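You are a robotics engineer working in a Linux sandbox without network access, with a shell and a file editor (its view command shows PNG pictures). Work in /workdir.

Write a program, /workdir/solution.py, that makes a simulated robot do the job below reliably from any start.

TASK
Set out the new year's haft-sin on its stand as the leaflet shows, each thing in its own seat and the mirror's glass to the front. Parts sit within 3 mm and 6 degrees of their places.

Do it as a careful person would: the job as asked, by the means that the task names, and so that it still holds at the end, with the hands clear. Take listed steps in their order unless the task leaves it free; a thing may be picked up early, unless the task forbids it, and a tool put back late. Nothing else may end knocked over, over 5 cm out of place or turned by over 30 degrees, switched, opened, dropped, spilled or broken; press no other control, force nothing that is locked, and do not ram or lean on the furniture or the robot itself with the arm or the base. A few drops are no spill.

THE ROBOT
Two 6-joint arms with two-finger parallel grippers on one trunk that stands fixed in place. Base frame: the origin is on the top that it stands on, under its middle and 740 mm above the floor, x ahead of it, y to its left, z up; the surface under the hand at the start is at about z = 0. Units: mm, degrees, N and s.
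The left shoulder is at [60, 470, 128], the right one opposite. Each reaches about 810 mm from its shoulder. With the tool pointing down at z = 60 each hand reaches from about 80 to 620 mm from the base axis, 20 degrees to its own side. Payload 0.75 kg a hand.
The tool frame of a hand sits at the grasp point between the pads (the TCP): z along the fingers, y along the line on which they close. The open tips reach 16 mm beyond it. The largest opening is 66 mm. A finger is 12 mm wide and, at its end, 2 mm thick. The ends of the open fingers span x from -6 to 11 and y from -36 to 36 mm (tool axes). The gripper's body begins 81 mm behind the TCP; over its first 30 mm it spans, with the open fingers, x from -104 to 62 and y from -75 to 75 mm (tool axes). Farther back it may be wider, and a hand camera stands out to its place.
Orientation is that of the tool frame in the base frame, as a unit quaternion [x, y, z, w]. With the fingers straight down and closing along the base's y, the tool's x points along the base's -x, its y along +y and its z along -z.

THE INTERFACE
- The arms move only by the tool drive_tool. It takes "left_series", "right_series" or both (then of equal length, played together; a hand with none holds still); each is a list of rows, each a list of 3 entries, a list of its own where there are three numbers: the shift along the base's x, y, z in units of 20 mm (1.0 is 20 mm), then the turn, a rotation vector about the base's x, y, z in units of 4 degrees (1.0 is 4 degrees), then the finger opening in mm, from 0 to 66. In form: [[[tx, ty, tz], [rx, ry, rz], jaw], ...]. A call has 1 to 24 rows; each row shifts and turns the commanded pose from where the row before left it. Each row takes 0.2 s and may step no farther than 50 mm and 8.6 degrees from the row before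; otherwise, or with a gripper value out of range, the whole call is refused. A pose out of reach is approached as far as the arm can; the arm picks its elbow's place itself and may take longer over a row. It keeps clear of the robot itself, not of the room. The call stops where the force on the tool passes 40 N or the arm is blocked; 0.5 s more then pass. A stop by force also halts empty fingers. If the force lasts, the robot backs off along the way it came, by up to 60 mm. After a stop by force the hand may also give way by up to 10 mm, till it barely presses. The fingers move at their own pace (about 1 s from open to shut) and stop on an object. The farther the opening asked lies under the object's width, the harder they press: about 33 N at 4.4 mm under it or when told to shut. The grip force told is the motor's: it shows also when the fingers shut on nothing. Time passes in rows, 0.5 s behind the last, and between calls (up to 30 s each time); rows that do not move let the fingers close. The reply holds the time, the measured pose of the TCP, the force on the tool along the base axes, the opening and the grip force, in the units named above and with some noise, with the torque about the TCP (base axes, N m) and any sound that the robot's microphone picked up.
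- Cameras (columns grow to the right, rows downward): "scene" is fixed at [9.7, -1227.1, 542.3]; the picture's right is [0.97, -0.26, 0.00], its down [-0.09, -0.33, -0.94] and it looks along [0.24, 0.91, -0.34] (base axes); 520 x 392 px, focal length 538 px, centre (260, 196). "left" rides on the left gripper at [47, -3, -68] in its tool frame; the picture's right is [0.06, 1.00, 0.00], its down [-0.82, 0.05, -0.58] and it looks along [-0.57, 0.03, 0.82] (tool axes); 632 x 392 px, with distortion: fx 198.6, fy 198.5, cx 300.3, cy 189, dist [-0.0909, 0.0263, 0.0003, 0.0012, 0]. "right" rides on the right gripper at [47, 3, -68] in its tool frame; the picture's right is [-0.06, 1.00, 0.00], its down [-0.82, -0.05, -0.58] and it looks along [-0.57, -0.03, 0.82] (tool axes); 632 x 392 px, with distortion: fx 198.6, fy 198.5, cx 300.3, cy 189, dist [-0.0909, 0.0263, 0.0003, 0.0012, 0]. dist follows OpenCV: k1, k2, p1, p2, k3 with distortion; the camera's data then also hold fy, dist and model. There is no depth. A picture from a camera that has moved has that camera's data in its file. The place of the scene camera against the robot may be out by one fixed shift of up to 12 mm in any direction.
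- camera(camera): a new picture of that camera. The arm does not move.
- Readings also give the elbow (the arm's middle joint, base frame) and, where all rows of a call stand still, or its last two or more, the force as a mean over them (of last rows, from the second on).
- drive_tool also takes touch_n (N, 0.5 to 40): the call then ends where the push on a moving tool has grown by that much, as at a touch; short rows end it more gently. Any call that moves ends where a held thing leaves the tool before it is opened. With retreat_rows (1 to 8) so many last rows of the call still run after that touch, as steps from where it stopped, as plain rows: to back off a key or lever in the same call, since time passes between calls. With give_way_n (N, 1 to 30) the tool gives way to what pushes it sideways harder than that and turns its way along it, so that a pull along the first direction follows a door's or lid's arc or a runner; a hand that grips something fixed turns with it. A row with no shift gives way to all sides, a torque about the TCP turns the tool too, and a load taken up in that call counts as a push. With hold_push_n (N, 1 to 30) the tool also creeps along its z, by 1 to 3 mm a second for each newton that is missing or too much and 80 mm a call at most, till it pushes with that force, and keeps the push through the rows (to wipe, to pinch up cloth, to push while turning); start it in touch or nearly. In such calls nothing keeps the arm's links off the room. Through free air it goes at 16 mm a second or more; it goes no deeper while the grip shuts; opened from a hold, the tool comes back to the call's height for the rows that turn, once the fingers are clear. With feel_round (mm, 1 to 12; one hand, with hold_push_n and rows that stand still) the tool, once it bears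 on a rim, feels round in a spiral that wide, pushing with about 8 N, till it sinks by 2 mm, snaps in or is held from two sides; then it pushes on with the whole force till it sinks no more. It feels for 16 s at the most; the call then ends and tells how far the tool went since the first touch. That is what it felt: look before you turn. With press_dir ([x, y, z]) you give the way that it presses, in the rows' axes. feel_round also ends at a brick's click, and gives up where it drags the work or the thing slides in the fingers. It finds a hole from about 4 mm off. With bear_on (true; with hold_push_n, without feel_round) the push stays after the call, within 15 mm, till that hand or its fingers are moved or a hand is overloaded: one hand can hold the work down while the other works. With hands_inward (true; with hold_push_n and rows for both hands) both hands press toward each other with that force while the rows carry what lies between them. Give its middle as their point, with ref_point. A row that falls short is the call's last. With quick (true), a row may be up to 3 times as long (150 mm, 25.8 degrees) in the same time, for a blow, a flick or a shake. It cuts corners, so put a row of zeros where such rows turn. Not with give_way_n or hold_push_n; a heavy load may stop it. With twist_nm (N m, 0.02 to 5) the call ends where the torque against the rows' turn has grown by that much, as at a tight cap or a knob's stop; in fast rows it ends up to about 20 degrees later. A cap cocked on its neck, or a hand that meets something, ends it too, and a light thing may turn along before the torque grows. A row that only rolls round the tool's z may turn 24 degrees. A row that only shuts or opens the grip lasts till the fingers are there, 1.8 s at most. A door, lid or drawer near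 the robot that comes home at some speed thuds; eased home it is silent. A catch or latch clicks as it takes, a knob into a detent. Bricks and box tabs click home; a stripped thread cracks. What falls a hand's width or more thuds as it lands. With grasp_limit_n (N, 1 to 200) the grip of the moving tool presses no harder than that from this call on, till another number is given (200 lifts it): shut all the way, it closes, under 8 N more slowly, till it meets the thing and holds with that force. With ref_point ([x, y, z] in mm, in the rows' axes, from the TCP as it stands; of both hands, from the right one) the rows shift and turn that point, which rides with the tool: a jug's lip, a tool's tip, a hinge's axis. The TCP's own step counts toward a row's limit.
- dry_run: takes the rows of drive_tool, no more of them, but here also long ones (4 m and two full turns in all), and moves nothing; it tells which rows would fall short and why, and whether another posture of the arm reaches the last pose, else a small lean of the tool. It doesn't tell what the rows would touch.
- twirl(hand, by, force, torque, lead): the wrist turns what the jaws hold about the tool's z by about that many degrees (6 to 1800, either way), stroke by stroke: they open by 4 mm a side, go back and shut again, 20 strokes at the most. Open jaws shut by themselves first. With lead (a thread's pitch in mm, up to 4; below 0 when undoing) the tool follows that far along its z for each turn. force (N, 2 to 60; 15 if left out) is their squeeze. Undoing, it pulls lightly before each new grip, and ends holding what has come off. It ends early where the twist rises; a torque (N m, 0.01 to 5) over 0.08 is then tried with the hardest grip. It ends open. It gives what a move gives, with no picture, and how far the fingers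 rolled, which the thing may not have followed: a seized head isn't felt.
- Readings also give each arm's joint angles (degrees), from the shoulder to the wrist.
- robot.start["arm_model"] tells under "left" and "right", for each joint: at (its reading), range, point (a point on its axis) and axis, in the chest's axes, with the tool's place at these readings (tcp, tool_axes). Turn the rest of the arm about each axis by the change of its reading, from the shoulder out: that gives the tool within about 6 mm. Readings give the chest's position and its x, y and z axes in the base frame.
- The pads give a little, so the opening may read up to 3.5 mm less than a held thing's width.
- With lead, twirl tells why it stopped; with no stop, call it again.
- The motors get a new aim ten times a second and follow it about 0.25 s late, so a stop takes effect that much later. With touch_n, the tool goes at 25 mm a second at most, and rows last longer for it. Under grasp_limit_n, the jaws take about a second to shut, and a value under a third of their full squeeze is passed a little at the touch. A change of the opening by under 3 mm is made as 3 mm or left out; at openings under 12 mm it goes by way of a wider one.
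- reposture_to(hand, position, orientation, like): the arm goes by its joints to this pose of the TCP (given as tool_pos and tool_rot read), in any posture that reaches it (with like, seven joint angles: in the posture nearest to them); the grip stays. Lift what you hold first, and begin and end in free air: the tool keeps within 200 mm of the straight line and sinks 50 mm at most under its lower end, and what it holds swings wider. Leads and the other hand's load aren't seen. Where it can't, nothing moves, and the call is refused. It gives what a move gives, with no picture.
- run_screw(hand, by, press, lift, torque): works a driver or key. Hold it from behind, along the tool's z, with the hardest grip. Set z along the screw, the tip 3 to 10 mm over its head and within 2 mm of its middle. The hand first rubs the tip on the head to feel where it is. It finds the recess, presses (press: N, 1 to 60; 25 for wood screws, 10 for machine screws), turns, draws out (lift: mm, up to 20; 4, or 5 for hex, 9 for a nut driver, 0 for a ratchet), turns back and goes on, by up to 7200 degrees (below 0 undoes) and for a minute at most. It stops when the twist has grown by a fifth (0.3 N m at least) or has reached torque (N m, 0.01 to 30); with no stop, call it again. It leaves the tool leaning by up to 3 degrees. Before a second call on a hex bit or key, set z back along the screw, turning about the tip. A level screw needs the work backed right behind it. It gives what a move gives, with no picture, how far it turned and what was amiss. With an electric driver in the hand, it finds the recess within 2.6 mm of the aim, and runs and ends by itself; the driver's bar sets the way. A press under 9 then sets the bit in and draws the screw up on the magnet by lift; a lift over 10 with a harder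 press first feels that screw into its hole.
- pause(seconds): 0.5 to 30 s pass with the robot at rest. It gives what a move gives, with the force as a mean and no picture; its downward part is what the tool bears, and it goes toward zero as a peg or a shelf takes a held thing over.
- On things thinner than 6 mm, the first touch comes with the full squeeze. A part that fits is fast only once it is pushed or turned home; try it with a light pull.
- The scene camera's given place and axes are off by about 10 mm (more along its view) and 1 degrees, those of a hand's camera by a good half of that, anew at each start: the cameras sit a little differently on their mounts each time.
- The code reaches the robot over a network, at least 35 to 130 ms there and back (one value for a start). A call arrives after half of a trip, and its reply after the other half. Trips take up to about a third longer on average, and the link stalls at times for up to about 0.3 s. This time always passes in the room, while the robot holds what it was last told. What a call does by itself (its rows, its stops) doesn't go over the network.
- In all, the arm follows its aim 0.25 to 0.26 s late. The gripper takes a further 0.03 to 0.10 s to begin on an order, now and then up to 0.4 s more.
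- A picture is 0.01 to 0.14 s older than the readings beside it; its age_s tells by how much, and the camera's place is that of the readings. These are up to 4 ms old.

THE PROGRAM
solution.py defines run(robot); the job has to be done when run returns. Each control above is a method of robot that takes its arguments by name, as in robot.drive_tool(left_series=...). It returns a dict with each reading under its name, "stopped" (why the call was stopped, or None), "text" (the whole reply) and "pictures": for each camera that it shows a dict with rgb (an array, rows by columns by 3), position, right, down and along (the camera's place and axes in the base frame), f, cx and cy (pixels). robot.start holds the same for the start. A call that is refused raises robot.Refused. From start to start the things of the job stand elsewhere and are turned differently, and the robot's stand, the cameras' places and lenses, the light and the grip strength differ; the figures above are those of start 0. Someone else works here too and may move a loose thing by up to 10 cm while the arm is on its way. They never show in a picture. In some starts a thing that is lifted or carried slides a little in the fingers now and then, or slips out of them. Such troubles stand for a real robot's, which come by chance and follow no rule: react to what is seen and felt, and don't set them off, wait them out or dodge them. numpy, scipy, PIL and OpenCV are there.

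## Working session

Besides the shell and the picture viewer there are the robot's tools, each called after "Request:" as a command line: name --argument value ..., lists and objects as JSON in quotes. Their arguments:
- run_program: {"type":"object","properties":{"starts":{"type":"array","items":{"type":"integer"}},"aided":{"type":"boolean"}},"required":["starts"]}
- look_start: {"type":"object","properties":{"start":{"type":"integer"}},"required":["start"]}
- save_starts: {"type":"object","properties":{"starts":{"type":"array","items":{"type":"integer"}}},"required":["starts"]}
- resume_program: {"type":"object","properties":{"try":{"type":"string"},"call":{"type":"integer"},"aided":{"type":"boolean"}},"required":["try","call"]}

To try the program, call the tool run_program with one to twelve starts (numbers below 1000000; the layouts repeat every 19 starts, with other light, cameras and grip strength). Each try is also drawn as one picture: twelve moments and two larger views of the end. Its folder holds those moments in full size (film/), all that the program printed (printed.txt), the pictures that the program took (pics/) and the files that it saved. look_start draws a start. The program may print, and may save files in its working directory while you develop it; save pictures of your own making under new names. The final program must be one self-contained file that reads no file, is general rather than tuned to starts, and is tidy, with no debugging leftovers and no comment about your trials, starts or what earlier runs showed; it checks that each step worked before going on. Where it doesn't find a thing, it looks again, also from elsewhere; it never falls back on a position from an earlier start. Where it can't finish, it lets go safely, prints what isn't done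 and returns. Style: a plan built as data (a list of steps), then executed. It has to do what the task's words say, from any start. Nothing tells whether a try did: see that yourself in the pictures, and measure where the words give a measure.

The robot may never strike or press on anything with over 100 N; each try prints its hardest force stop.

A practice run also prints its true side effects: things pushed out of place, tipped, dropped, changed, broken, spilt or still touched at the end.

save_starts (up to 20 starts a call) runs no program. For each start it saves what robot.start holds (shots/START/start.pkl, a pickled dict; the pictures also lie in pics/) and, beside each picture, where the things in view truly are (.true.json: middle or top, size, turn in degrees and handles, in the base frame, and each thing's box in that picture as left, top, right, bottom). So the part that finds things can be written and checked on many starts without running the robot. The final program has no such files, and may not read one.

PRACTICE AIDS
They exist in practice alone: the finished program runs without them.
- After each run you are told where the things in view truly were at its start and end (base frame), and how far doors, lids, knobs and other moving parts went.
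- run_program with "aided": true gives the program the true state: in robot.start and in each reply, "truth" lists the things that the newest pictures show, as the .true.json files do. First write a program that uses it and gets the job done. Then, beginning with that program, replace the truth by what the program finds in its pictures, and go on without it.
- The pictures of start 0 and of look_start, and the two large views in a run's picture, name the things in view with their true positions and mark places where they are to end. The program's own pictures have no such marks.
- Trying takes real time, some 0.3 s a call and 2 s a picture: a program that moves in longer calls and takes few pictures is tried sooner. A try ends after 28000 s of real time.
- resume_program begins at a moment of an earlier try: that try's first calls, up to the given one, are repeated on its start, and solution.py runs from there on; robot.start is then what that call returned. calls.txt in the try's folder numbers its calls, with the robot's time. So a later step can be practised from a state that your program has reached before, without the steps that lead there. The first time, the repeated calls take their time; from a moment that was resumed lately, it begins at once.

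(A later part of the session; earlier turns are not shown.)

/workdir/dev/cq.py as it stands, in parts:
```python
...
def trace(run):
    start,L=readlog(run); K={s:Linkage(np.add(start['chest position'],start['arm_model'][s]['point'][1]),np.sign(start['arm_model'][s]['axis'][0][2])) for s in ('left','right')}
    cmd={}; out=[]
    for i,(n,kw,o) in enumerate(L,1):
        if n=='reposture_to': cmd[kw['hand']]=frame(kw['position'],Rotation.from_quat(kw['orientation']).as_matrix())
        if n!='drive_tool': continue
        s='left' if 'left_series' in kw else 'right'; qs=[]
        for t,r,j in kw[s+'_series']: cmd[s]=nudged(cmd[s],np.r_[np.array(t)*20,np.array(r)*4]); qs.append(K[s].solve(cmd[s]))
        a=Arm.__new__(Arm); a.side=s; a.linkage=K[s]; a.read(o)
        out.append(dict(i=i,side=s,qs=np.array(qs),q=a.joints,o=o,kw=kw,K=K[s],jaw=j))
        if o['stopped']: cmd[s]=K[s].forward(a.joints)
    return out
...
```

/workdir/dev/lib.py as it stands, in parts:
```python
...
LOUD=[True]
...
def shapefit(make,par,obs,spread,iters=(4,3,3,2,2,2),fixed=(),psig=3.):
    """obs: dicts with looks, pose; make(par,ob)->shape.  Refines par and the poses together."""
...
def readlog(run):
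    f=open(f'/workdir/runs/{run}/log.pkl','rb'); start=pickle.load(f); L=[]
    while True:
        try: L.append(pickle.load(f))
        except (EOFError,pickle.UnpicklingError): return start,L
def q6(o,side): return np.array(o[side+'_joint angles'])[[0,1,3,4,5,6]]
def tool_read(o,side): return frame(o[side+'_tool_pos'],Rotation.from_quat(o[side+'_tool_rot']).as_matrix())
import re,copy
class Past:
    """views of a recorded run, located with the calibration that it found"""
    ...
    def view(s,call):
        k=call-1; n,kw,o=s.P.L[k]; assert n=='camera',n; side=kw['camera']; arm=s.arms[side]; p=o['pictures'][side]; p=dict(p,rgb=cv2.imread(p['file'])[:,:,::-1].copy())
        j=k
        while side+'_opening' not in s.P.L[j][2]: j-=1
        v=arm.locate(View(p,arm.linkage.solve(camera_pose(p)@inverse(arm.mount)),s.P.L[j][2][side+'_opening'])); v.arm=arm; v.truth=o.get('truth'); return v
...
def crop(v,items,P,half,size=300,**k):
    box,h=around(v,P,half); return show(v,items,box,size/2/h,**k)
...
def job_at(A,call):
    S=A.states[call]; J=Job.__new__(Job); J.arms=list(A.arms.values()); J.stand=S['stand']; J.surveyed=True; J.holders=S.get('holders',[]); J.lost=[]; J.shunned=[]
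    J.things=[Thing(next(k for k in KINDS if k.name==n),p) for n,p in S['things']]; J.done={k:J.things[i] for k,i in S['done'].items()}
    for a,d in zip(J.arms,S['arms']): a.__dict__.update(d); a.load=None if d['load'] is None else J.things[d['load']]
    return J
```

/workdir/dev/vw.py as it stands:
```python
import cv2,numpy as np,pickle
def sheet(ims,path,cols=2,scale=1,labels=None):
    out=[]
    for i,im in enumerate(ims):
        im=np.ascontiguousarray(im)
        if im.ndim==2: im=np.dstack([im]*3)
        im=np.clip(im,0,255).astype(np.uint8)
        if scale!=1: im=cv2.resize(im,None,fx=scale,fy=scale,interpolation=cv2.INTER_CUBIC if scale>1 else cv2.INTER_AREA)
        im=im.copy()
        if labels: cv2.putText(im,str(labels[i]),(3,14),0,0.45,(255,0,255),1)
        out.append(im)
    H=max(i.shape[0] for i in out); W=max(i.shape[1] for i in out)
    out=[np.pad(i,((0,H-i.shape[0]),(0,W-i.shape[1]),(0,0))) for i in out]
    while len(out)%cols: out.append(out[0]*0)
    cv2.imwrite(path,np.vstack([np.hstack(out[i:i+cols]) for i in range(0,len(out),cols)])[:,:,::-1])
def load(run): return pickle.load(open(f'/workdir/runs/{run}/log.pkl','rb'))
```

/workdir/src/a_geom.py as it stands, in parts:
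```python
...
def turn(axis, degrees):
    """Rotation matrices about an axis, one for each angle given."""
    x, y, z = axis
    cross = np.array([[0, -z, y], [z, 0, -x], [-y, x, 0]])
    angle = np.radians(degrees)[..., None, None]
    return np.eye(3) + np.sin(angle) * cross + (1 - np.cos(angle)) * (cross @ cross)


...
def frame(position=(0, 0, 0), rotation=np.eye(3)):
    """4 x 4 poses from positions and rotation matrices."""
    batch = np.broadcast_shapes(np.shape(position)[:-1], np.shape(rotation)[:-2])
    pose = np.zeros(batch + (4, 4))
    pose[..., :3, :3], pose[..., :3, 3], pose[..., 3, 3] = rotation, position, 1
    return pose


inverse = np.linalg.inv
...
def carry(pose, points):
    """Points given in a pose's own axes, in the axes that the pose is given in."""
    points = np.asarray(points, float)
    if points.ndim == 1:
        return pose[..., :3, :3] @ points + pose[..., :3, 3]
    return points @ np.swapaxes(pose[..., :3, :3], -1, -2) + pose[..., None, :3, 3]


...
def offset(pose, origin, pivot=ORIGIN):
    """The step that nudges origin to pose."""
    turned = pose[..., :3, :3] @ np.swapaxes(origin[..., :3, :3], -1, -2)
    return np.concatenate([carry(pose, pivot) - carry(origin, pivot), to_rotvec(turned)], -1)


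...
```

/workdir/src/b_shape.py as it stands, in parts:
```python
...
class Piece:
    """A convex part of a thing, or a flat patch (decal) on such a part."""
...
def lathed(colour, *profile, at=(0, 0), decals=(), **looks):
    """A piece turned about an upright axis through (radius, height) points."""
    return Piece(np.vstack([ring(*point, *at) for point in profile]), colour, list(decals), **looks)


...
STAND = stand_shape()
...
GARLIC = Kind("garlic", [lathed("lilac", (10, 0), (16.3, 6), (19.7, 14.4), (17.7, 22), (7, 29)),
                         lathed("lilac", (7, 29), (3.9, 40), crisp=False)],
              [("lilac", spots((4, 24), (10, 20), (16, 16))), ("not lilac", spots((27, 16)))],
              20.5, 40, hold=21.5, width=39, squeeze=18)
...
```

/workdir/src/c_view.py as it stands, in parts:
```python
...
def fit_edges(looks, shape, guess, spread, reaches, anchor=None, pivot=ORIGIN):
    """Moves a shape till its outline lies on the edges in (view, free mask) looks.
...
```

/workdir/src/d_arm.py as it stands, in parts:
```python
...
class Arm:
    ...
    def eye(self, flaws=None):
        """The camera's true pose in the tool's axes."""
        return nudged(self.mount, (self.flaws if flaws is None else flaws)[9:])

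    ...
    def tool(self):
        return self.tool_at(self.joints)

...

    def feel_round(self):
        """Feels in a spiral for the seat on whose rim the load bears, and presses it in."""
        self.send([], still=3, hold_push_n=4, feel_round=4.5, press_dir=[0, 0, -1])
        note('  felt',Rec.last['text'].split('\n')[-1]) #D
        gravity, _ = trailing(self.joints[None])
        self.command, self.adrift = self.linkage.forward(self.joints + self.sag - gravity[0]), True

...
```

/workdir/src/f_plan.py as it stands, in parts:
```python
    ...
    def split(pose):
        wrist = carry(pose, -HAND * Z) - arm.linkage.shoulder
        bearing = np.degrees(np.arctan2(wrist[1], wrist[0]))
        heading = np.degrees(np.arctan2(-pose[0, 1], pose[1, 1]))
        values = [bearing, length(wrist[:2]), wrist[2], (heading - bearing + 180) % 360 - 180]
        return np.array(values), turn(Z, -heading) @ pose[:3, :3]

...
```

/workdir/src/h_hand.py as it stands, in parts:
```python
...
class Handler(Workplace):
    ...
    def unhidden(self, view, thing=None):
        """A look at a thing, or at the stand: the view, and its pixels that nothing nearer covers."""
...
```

View /workdir/v/a.png

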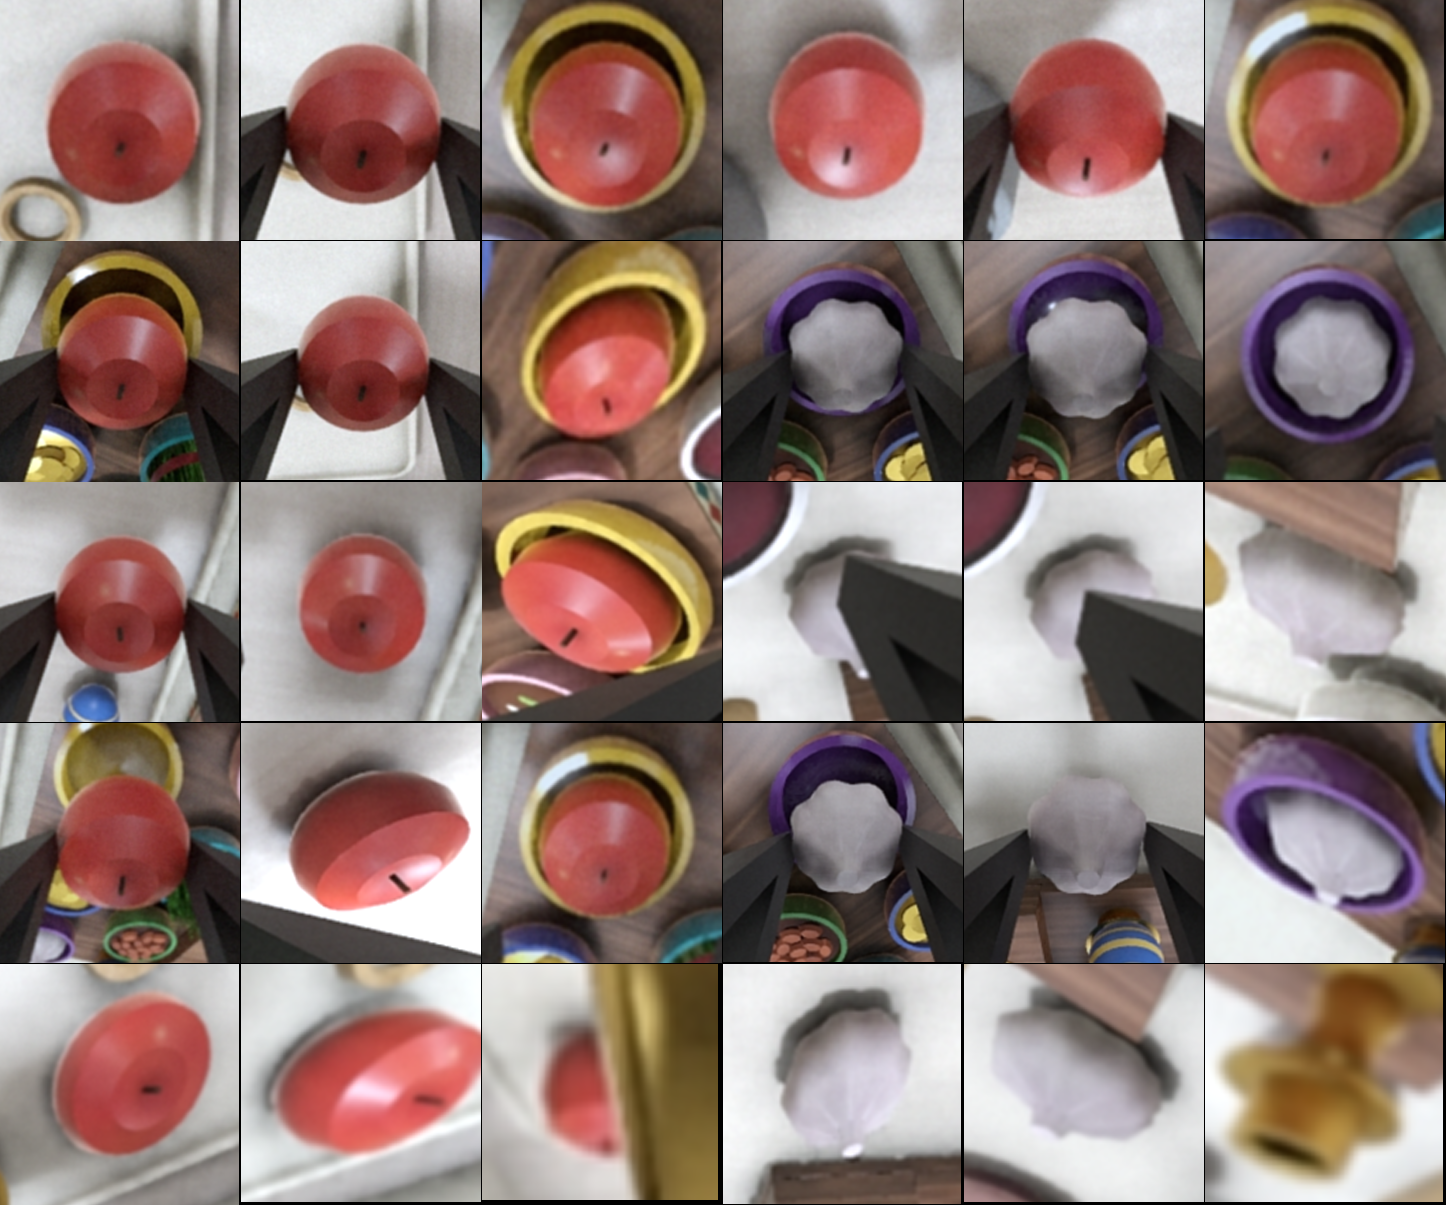

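```bash
cd /workdir && cat > /tmp/a.py <<'EOF'
import sys; sys.path.insert(0,'/workdir/dev')
from lib import *
LOUD[0]=False
def make(p,ob=None):
    prof=[(p['r0'],0),(p['r1'],6),(p['r2'],p['z2']),(p['r3'],22),(p['r4'],29)]
    pts=np.array([(r*(1+p['m']*.01*np.cos(8*a))*np.cos(a),r*(1+p['m']*.01*np.cos(8*a))*np.sin(a),z) for r,z in prof for a in np.radians(np.linspace(-22.5,22.5,5))]+[(0,0,0),(0,0,29)])
    return [Piece(pts@turn(Z,45*k).T,'lilac',crisp=False) for k in range(8)]+[lathed('lilac',(p['r4'],29),(p['r5'],p['z5']),crisp=False)]
par=dict(r0=10,r1=16.3,r2=19.7,z2=14.4,r3=17.7,r4=7,r5=3.9,z5=40,m=4.5)
obs=[]
for run,cs in (('020_start4',(573,579,583,587,589,593,595,597)),('020_start8',(899,906,910,912,916,918,920)),('020_start9',(629,636,642,645,647,651,653,655))):
    A=Past(run); g0=None
    for c in cs:
        J=job_at(A,c); v=A.view(c); g=[t for t in J.things if t.kind is GARLIC][0]; arm=J.arms[1]
        if arm.load:
            if g0 is None: g0=A.states[max(k for k in A.states if k<c)]['arms'][1]['grip']
            pose=v.tool@g0; sp=[1.5,1,1,1,1,4]
        elif c==cs[0]: pose=g.pose; sp=[2,2,1,.3,.3,4]
        else:
            for a in J.arms: a.correction=np.eye(4)
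            fit=fit_edges([J.unhidden(v)],STAND,J.stand,[3,3,3,.5,.5,.5],(5,4,3,2,2)); pose=fit.pose@inverse(J.stand)@g.pose; sp=[2,2,.5,1,1,4]
        looks=[(v,v.unhidden())]
        fits=[fit_edges(looks,make(par),pose@frame(rotation=turn(Z,s)),sp,(4,3,2,2),pivot=Z*18) for s in range(0,45,5)]
        f=max(fits,key=lambda f:f.merit); print(run,c,'%.2f'%f.share,f.hits,[int(x.merit) for x in fits],offset(f.pose,pose,Z*18))
        if f.share>.6: obs.append(dict(looks=looks,pose=f.pose,anchor=frame(pose[:3,3],f.pose[:3,:3]),spread=sp))
par=shapefit(make,par,obs,None,psig=1.5)
print([round(o['share'],2) for o in obs])
sheet([crop(o['looks'][0][0],[(make(par),o['pose'])],carry(o['pose'],Z*18),30,size=240) for o in obs[:18]],'v/a.png',6)
EOF
python /tmp/a.py
```

```text
020_start4 573 0.72 44 [25, 28, 27, 30, 28, 23, 20, 20, 24] [ 0.04 -0.58  0.08  0.   -0.01 13.37]
020_start4 579 0.76 45 [14, 13, 17, 17, 14, 16, 15, 12, 13] [ 0.57  0.48  0.25  0.1  -0.14 14.88]
020_start4 583 0.65 39 [16, 12, 17, 19, 15, 17, 16, 12, 14] [ 0.5   0.4   0.42  0.13 -0.34 13.99]
020_start4 587 0.76 45 [16, 13, 19, 21, 17, 17, 18, 13, 14] [ 0.55  0.41  0.42  0.12 -0.41 14.56]
020_start4 589 0.83 49 [18, 15, 32, 33, 23, 22, 22, 18, 18] [ 0.74  0.64  0.1   0.2  -0.17 14.63]
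020_start4 593 0.98 56 [37, 44, 43, 42, 42, 41, 17, 16, 20] [-0.29  1.19 -0.01  0.04 -0.04 11.55]
020_start4 595 1.00 45 [19, 28, 30, 28, 29, 27, 16, 13, 14] [-0.71  1.65  0.12  0.12 -0.08 11.88]
020_start4 597 0.57 27 [15, 18, 17, 16, 16, 16, 17, 17, 15] [0.1  0.46 0.05 0.06 0.07 5.64]
020_start8 899 0.53 42 [10, 13, 18, 16, 17, 19, 14, 12, 12] [-1.14 -0.2   0.4   0.   -0.   23.66]
020_start8 906 0.59 47 [11, 11, 15, 18, 32, 33, 31, 18, 15] [-0.49 -0.69  0.67 -1.1   0.91 23.33]
020_start8 910 0.66 52 [15, 15, 21, 22, 34, 38, 26, 22, 22] [-0.52 -0.8   0.88 -1.49  0.7  23.35]
020_start8 912 0.58 46 [17, 17, 20, 24, 36, 36, 30, 22, 23] [-0.55 -0.78  1.14 -1.02  0.76 22.67]
020_start8 916 1.00 66 [19, 21, 27, 56, 54, 55, 55, 54, 21] [ 0.27  1.38  0.13  0.01 -0.11 23.34]
020_start8 918 0.85 69 [15, 15, 18, 38, 42, 42, 41, 41, 15] [ 0.18  1.14  0.34  0.11 -0.15 24.86]
020_start8 920 0.61 33 [13, 13, 15, 16, 21, 23, 23, 21, 17] [-0.61  1.69  0.09 -0.06 -0.03 29.09]
020_start9 629 0.60 42 [18, 24, 26, 28, 29, 25, 24, 18, 18] [-0.95 -0.61  0.39  0.    0.01 17.08]
020_start9 636 0.75 55 [17, 18, 40, 39, 38, 23, 21, 17, 14] [-0.59 -0.22  0.94 -0.27  0.29 13.79]
020_start9 642 0.71 52 [17, 18, 37, 37, 34, 20, 22, 16, 15] [-0.59 -0.32  1.07  0.41 -0.63 14.18]
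020_start9 645 0.73 51 [16, 18, 37, 36, 35, 23, 21, 14, 16] [-0.59 -0.21  0.62  0.34 -0.58 14.17]
020_start9 647 0.73 52 [18, 20, 37, 37, 35, 21, 23, 17, 17] [-0.58 -0.28  0.84  0.72 -0.74 14.4 ]
020_start9 651 1.00 59 [42, 46, 47, 46, 47, 26, 18, 16, 18] [ 0.79  1.47  0.15  0.07 -0.07 11.52]
020_start9 653 1.00 47 [38, 44, 45, 44, 42, 29, 16, 19, 21] [ 0.29  1.51 -0.04  0.07  0.01 11.09]
020_start9 655 0.56 27 [13, 18, 18, 17, 16, 13, 15, 13, 14] [ 1.02  1.06  0.17 -0.07  0.11 10.41]
share 0.80 med 0.29 r0=10.00(1.5) r1=16.12(0.7) r2=19.78(0.1) z2=14.84(0.4) r3=17.96(0.1) r4=7.05(1.4) r5=3.98(0.8) z5=40.07(1.1) m=5.10(0.2)
[np.float64(0.67), np.float64(0.73), np.float64(0.65), np.float64(0.73), np.float64(0.81), np.float64(1.0), np.float64(1.0), np.float64(0.72), np.float64(1.0), np.float64(0.9), np.float64(0.65), np.float64(0.7), np.float64(0.73), np.float64(0.75), np.float64(0.7), np.float64(1.0), np.float64(1.0)]
```

View /workdir/v/a.png

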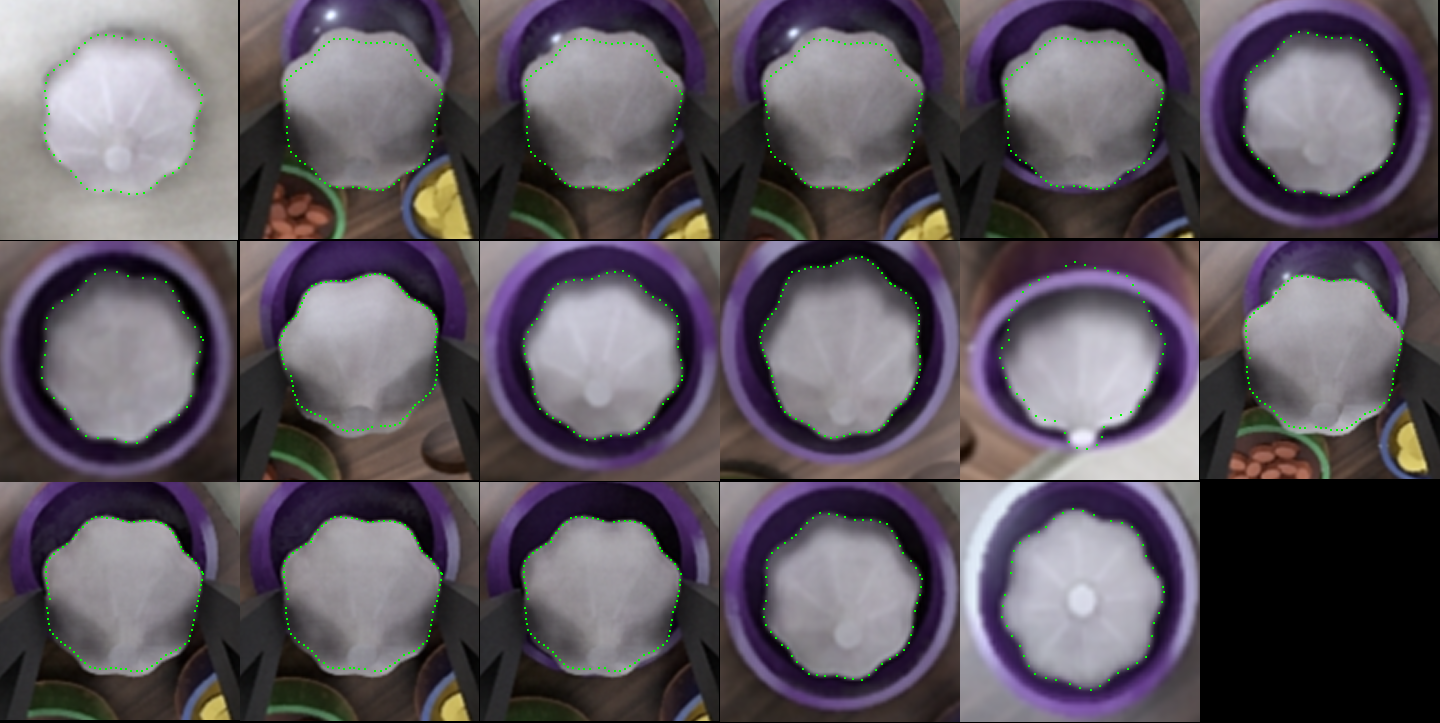

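```bash
cd /workdir && grep -h -A12 '"garlic bulb"' shots/4/pics/*.true.json | tr -d ' \n' | cut -c1-300; echo; cat > /tmp/a.py <<'EOF'
import sys; sys.path.insert(0,'/workdir/dev')
from lib import *
LOUD[0]=False
def make(p,ob=None):
    prof=[(p['r0'],0),(p['r1'],6),(p['r2'],p['z2']),(p['r3'],22),(p['r4'],29)]
    pts=np.array([(r*(1+p['m']*.01*np.cos(8*a))*np.cos(a),r*(1+p['m']*.01*np.cos(8*a))*np.sin(a),z) for r,z in prof for a in np.radians(np.linspace(-22.5,22.5,5))]+[(0,0,0),(0,0,29)])
    return [Piece(pts@turn(Z,45*k).T,'lilac',crisp=False) for k in range(8)]+[lathed('lilac',(p['r4'],29),(p['r5'],p['z5']),crisp=False)]
par=dict(r0=10,r1=17.3,r2=20.2,z2=13,r3=18.2,r4=7,r5=3.9,z5=40,m=4.5)
obs=[]
for run,cs in (('020_start4',(571,573,577,579,583,587,589,593,595)),('020_start8',(897,899,903,906,910,912,916)),('020_start9',(627,629,633,636,642,645,647,651,653))):
    A=Past(run); g0=None
    for c in cs:
        J=job_at(A,c); v=A.view(c); g=[t for t in J.things if t.kind is GARLIC][0]; arm=J.arms[1]; looks=[(v,v.unhidden())]
        if arm.load:
            if g0 is None: g0=arm.grip
            pose=v.tool@g0; sp=[1.5,1,.7,1,1,4]
        elif c in cs[:2]: pose=g.pose; sp=[3,3,1,.3,.3,4]
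        else:
            for a in J.arms: a.correction=np.eye(4)
            fit=fit_edges([J.unhidden(v)],STAND,J.stand,[3,3,3,.5,.5,.5],(5,4,3,2,2)); pose=fit.pose@inverse(J.stand)@g.pose; sp=[2,2,.5,1,1,4]
        fits=[fit_edges(looks,make(par),pose@frame(rotation=turn(Z,s)),sp,(5,4,3,2,2),pivot=Z*18) for s in range(0,45,5)]
        f=max(fits,key=lambda f:f.merit)
        ob=dict(looks=looks,pose=f.pose,anchor=frame(pose[:3,3],f.pose[:3,:3]),spread=sp,hand=bool(arm.load),c=c); obs.append(ob)
hand=[o for o in obs if o['hand']]
par=shapefit(make,par,hand,None,psig=1.5)
for o in obs:
    f=fit_edges(o['looks'],make(par),o['pose'],o['spread'],(3,2,2),o['anchor'],Z*18); g=fit_edges(o['looks'],make(par),o['pose'],[6,6,6,6,6,6],(3,3,2,2),o['anchor'],Z*18); o['pose']=f.pose
    print(o['c'],o['hand'],'%.2f %d %.0f/%.0f'%(f.share,f.hits,f.merit,g.merit),offset(f.pose,o['anchor'],Z*18),offset(g.pose,o['anchor'],Z*18))
sheet([crop(o['looks'][0][0],[(make(par),o['pose'])],carry(o['pose'],Z*18),30,size=200) for o in obs[:21]],'v/a.png',7)
EOF
python /tmp/a.py
```

```text
{"time_s":0.0,"things":[{"name":"whitesumacbowl","centre":[462.0,-371.0,21.0],"size":[57.0,57.0,41.0],"yaw":-69.0,"tilt":0,"foot_top_z":[0.0,41.0],"box":[-24,141,47,177]},{"name":"smallyellowbowl","centre":[306.0,389.0,23.0],"size":[57.0,54.0,34.0],"yaw":-164.0,"tilt":0,"foot_top_z":[6.0,40.0],"box"

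share 0.93 med 0.24 r0=10.00(1.5) r1=17.30(1.5) r2=21.06(0.1) z2=11.52(0.4) r3=18.15(0.1) r4=7.00(1.5) r5=3.99(0.8) z5=39.96(1.1) m=5.32(0.2)
571 False 0.45 28 21/32 [-0.36 -1.62 -0.39 -0.   -0.   -0.75] [ 0.17  0.46 -5.23  0.41 -2.12 -0.27]
573 False 0.52 34 20/33 [ 0.05 -0.55 -0.54  0.    0.    0.64] [ 1.05  1.46 -4.24 -1.75  0.94 -0.15]
577 True 0.62 39 15/18 [ 0.26  0.35 -0.11  0.01  0.04 -2.96] [ 0.63  0.83 -1.05  0.23  0.07 -3.56]
579 True 0.95 59 39/39 [ 0.53  0.27 -0.07 -0.16  0.09 -0.22] [ 0.54  0.32 -0.12 -0.68  0.07 -0.27]
583 True 0.95 59 39/39 [ 0.5   0.31  0.   -0.12  0.1  -0.37] [ 0.54  0.29  0.01 -0.18  0.52 -0.28]
587 True 0.97 61 44/42 [ 0.52  0.32 -0.   -0.18  0.04 -0.56] [ 0.43  0.41  0.   -1.2  -0.91 -0.91]
589 True 0.90 57 49/47 [ 0.46  0.23  0.13 -0.15 -0.   -0.15] [ 0.37  0.33  0.08 -1.27 -1.04 -0.47]
593 False 0.40 24 22/43 [ 0.17  0.58 -0.02 -0.04 -0.04 -1.01] [ 1.62  3.77 -8.08  0.5  -0.11 -1.48]
595 False 0.41 19 19/31 [-0.72  1.32  0.   -0.03 -0.05  0.27] [ 1.15  5.29 -8.75  0.66 -0.93  0.6 ]
897 False 0.35 25 9/8 [ 0.95  0.82  0.    0.   -0.    0.33] [ 0.91  0.99 -0.63  0.21 -0.49 -0.31]
899 False 0.86 71 26/26 [ 0.58  0.21 -0.8   0.01  0.01 -0.21] [ 0.66  0.36 -1.4   0.26 -0.01 -0.21]
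903 True 0.87 73 22/22 [ 1.17  0.78  0.36  0.28 -0.25  2.03] [ 1.15  0.8   0.38  0.35 -0.47  2.18]
906 True 0.94 76 47/51 [ 0.54  0.82  0.77  0.47 -0.1  -0.5 ] [ 0.53  0.71  0.95  1.46  0.1  -0.34]
910 True 0.90 73 51/54 [ 0.5   0.72  0.89  0.49 -0.19 -0.52] [ 0.48  0.6   1.11  1.51 -0.27 -0.39]
912 True 0.94 78 57/59 [ 0.53  0.81  0.64  0.49 -0.18 -0.33] [ 0.44  0.76  0.84  0.85 -1.28 -0.62]
916 False 0.45 31 26/56 [-0.05  1.1  -0.06 -0.03  0.11  0.37] [ 1.78  3.16 -6.19  0.88 -1.03 -0.33]
627 False 0.58 37 24/33 [-0.56  2.97 -0.24  0.   -0.01  0.24] [-0.48  4.78 -3.54 -1.05  0.13  1.5 ]
629 False 0.89 64 39/42 [-0.81 -0.15 -1.18 -0.   -0.01 -0.07] [-0.88  0.28 -2.12 -0.72 -0.27 -0.59]
633 True 0.89 64 33/33 [-0.14  1.79  0.22 -0.22  0.07 -0.01] [-0.13  1.87  0.19 -0.91  0.14  0.08]
636 True 0.93 67 51/50 [1.02 1.28 0.29 0.07 0.1  0.17] [1.04 1.28 0.28 0.25 0.46 0.21]
642 True 0.96 69 52/54 [ 1.01  1.33  0.34 -0.04  0.17 -0.22] [ 1.03  1.36  0.39 -0.5   0.48 -0.21]
645 True 0.96 71 56/56 [ 1.    1.35  0.34 -0.01  0.11 -0.2 ] [ 1.02  1.36  0.42 -0.38  0.55 -0.04]
647 True 0.90 64 54/57 [ 0.96  1.36  0.34 -0.02  0.14 -0.06] [ 0.97  1.38  0.4  -0.42  0.38 -0.15]
651 False 0.44 27 23/49 [ 0.67  1.08 -0.03 -0.05  0.02  0.12] [ 2.17  3.85 -6.65  0.36 -1.08  0.17]
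653 False 0.50 25 19/47 [ 0.77  0.3  -0.02  0.01 -0.03 -0.76] [ -0.01   1.26 -10.88   0.8   -0.61  -2.13]
```

View /workdir/v/a.png

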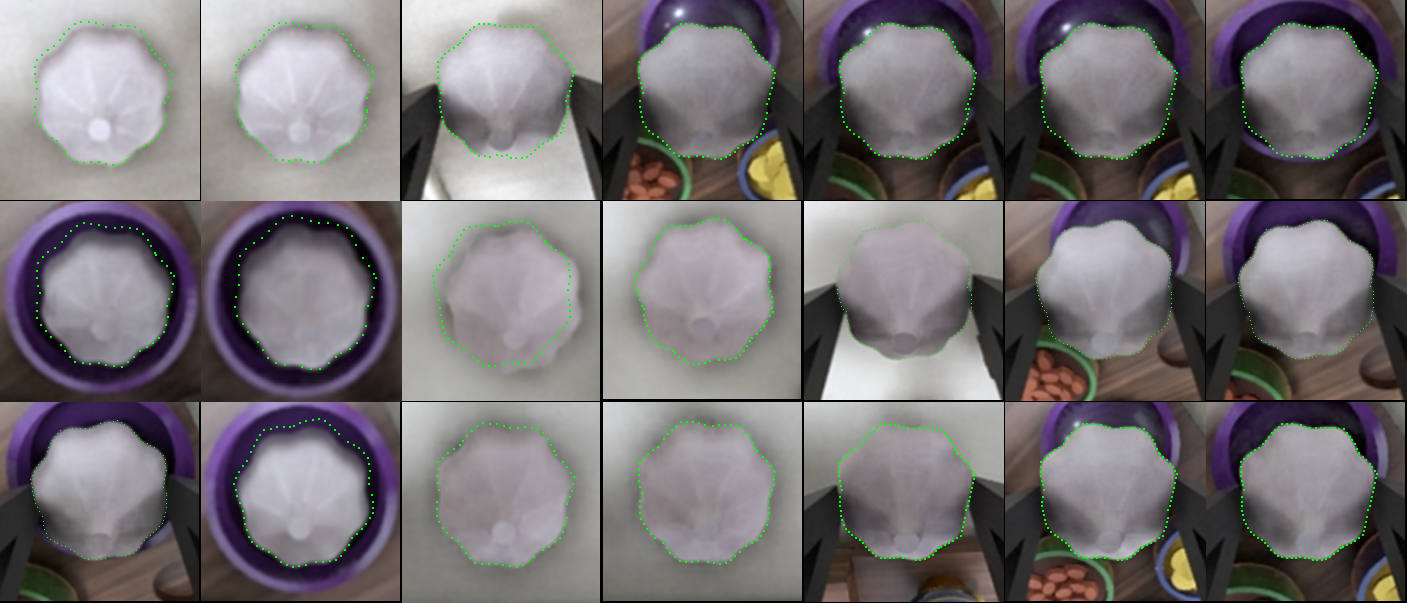

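```bash
cd /workdir && cat > /tmp/a.py <<'EOF'
import sys; sys.path.insert(0,'/workdir/dev')
from lib import *
for run in ('019_start8','018_start8','020_start1','020_start4','020_start8','020_start9'):
    for d in glob.glob('/workdir/runs/'+run[:3]+'*') if run<'020' else ['/workdir/runs/'+run]:
        try: start,L=readlog(d.split('/')[-1])
        except Exception as e: continue
        n=0
        for k,(nm,kw,o) in enumerate(L):
            if 'feel_round' in kw and n<3:
                n+=1; side='left' if 'left_series' in kw else 'right'; j=k-1
                while side+'_tool_pos' not in L[j][2]: j-=1
                print(d[-10:],k+1,'%.0fs'%(o['t']-L[j][2]['t']),np.subtract(o[side+'_tool_pos'],L[j][2][side+'_tool_pos']),o['stopped'] and o['stopped'][25:70],[l[:150] for l in o['text'].split('\n') if not re.match(r'(left|right|chest|t:|stopped)',l)])
EOF
python /tmp/a.py; grep -h -B6 -A3 caught runs/020_start{4,8,9}/dbg.txt | grep -E 'aim|caught|down|load' | cut -c1-170;  grep -h -o '"garlic bulb"[^b]*' <(cat shots/4/pics/*.true.json | tr -d '\n' | tr -s ' ') | head -1
```

```text
019_start8 3 17s [ -0.6  -4.3 -13.9] and): it sank and bears again, or is held fro ['the right tool went since the first touch: [-0.2, -4.3, -14.0]']
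020_start1 227 17s [ 2.3 -7.1 -0.9] None ['the right tool went since the first touch: [2.4, -7.8, -0.6]']
020_start1 259 17s [ 1.5  1.6 -1.4] None ['the right tool went since the first touch: [1.7, 1.5, -1.4]']
020_start1 291 17s [ 4.1 -6.1 -2.1] None ['the right tool went since the first touch: [3.7, -6.0, -2.0]']
020_start4 237 17s [ 0.4  8.4 -0.5] None ['the right tool went since the first touch: [-0.8, 6.7, -0.1]']
020_start8 293 5s [-0.2  0.3 -6.4] nd): it sank and bears again, or is held from ['the left tool went since the first touch: [-0.5, 0.3, -6.4]']
020_start9 240 6s [ -0.6   0.6 -13.9] and): it sank and bears again, or is held fro ['the right tool went since the first touch: [-1.5, -0.9, -14.0]']
020_start9 262 18s [  0.9 -13.1 -15.1] and): it sank and bears again, or is held fro ['the right tool went since the first touch: [1.0, -12.8, -15.1]']
020_start9 547 3s [-0.4 -0.2 -6.4] nd): it sank and bears again, or is held from ['the left tool went since the first touch: [-0.5, -0.1, -6.5]']
235/430   load 0.66 143 116/123 [ 0.17 -0.08 -0.32 -0.24  0.04  0.18] [ 3.46  0.24 14.41] T 413,60,46 t2
235/430   aim [0.53 0.  ] up 7.91 tilt 0.60 drop 0.00
236/434   caught 13.93
289/511   aim [ 0.85 -4.42] up 25.25 tilt 0.43 drop 0.00
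291/513   load 0.78 182 130/132 [ 0.08  0.01 -0.03 -0.06  0.13 -0.04] [3.68 0.13 9.68] T 333,9,29 t1
291/513   aim [-0.49 -0.46] up 8.55 tilt 0.72 drop 0.00
292/516   caught 6.54
238/426   load 0.91 177 144/143 [ 0.3   0.02 -0.11 -0.18 -0.23  0.01] [ 3.88  0.11 11.84] T 413,-40,47 t1
238/426   aim [-0.14 -0.32] up 9.78 tilt 1.23 drop 0.00
239/429   caught 13.90
257/458   load 0.96 106 97/99 [ 0.16  0.01 -0.04  0.05  0.06 -0.02] [ 2.98  0.2  12.21] T 503,-329,28 t2
257/458   aim [ 1.42 -0.65] up 9.66 tilt 1.04 drop 0.00
261/465   caught 13.60
545/980   load 0.93 283 226/226 [ 0.02 -0.02 -0.06  0.08 -0.01 -0.  ] [ 4.05  0.23 12.06] T 263,-3,31 t1
545/980   aim [-0.25 -0.09] up 10.27 tilt 1.13 drop 0.00
546/983   caught 6.86
"garlic bulb", "centre": [500.0, 52.0, 26.0], "size": [41.0, 41.0, 40.0], "yaw": -97.0, "tilt": 0, "foot_top_z": [6.0, 46.0], "
```

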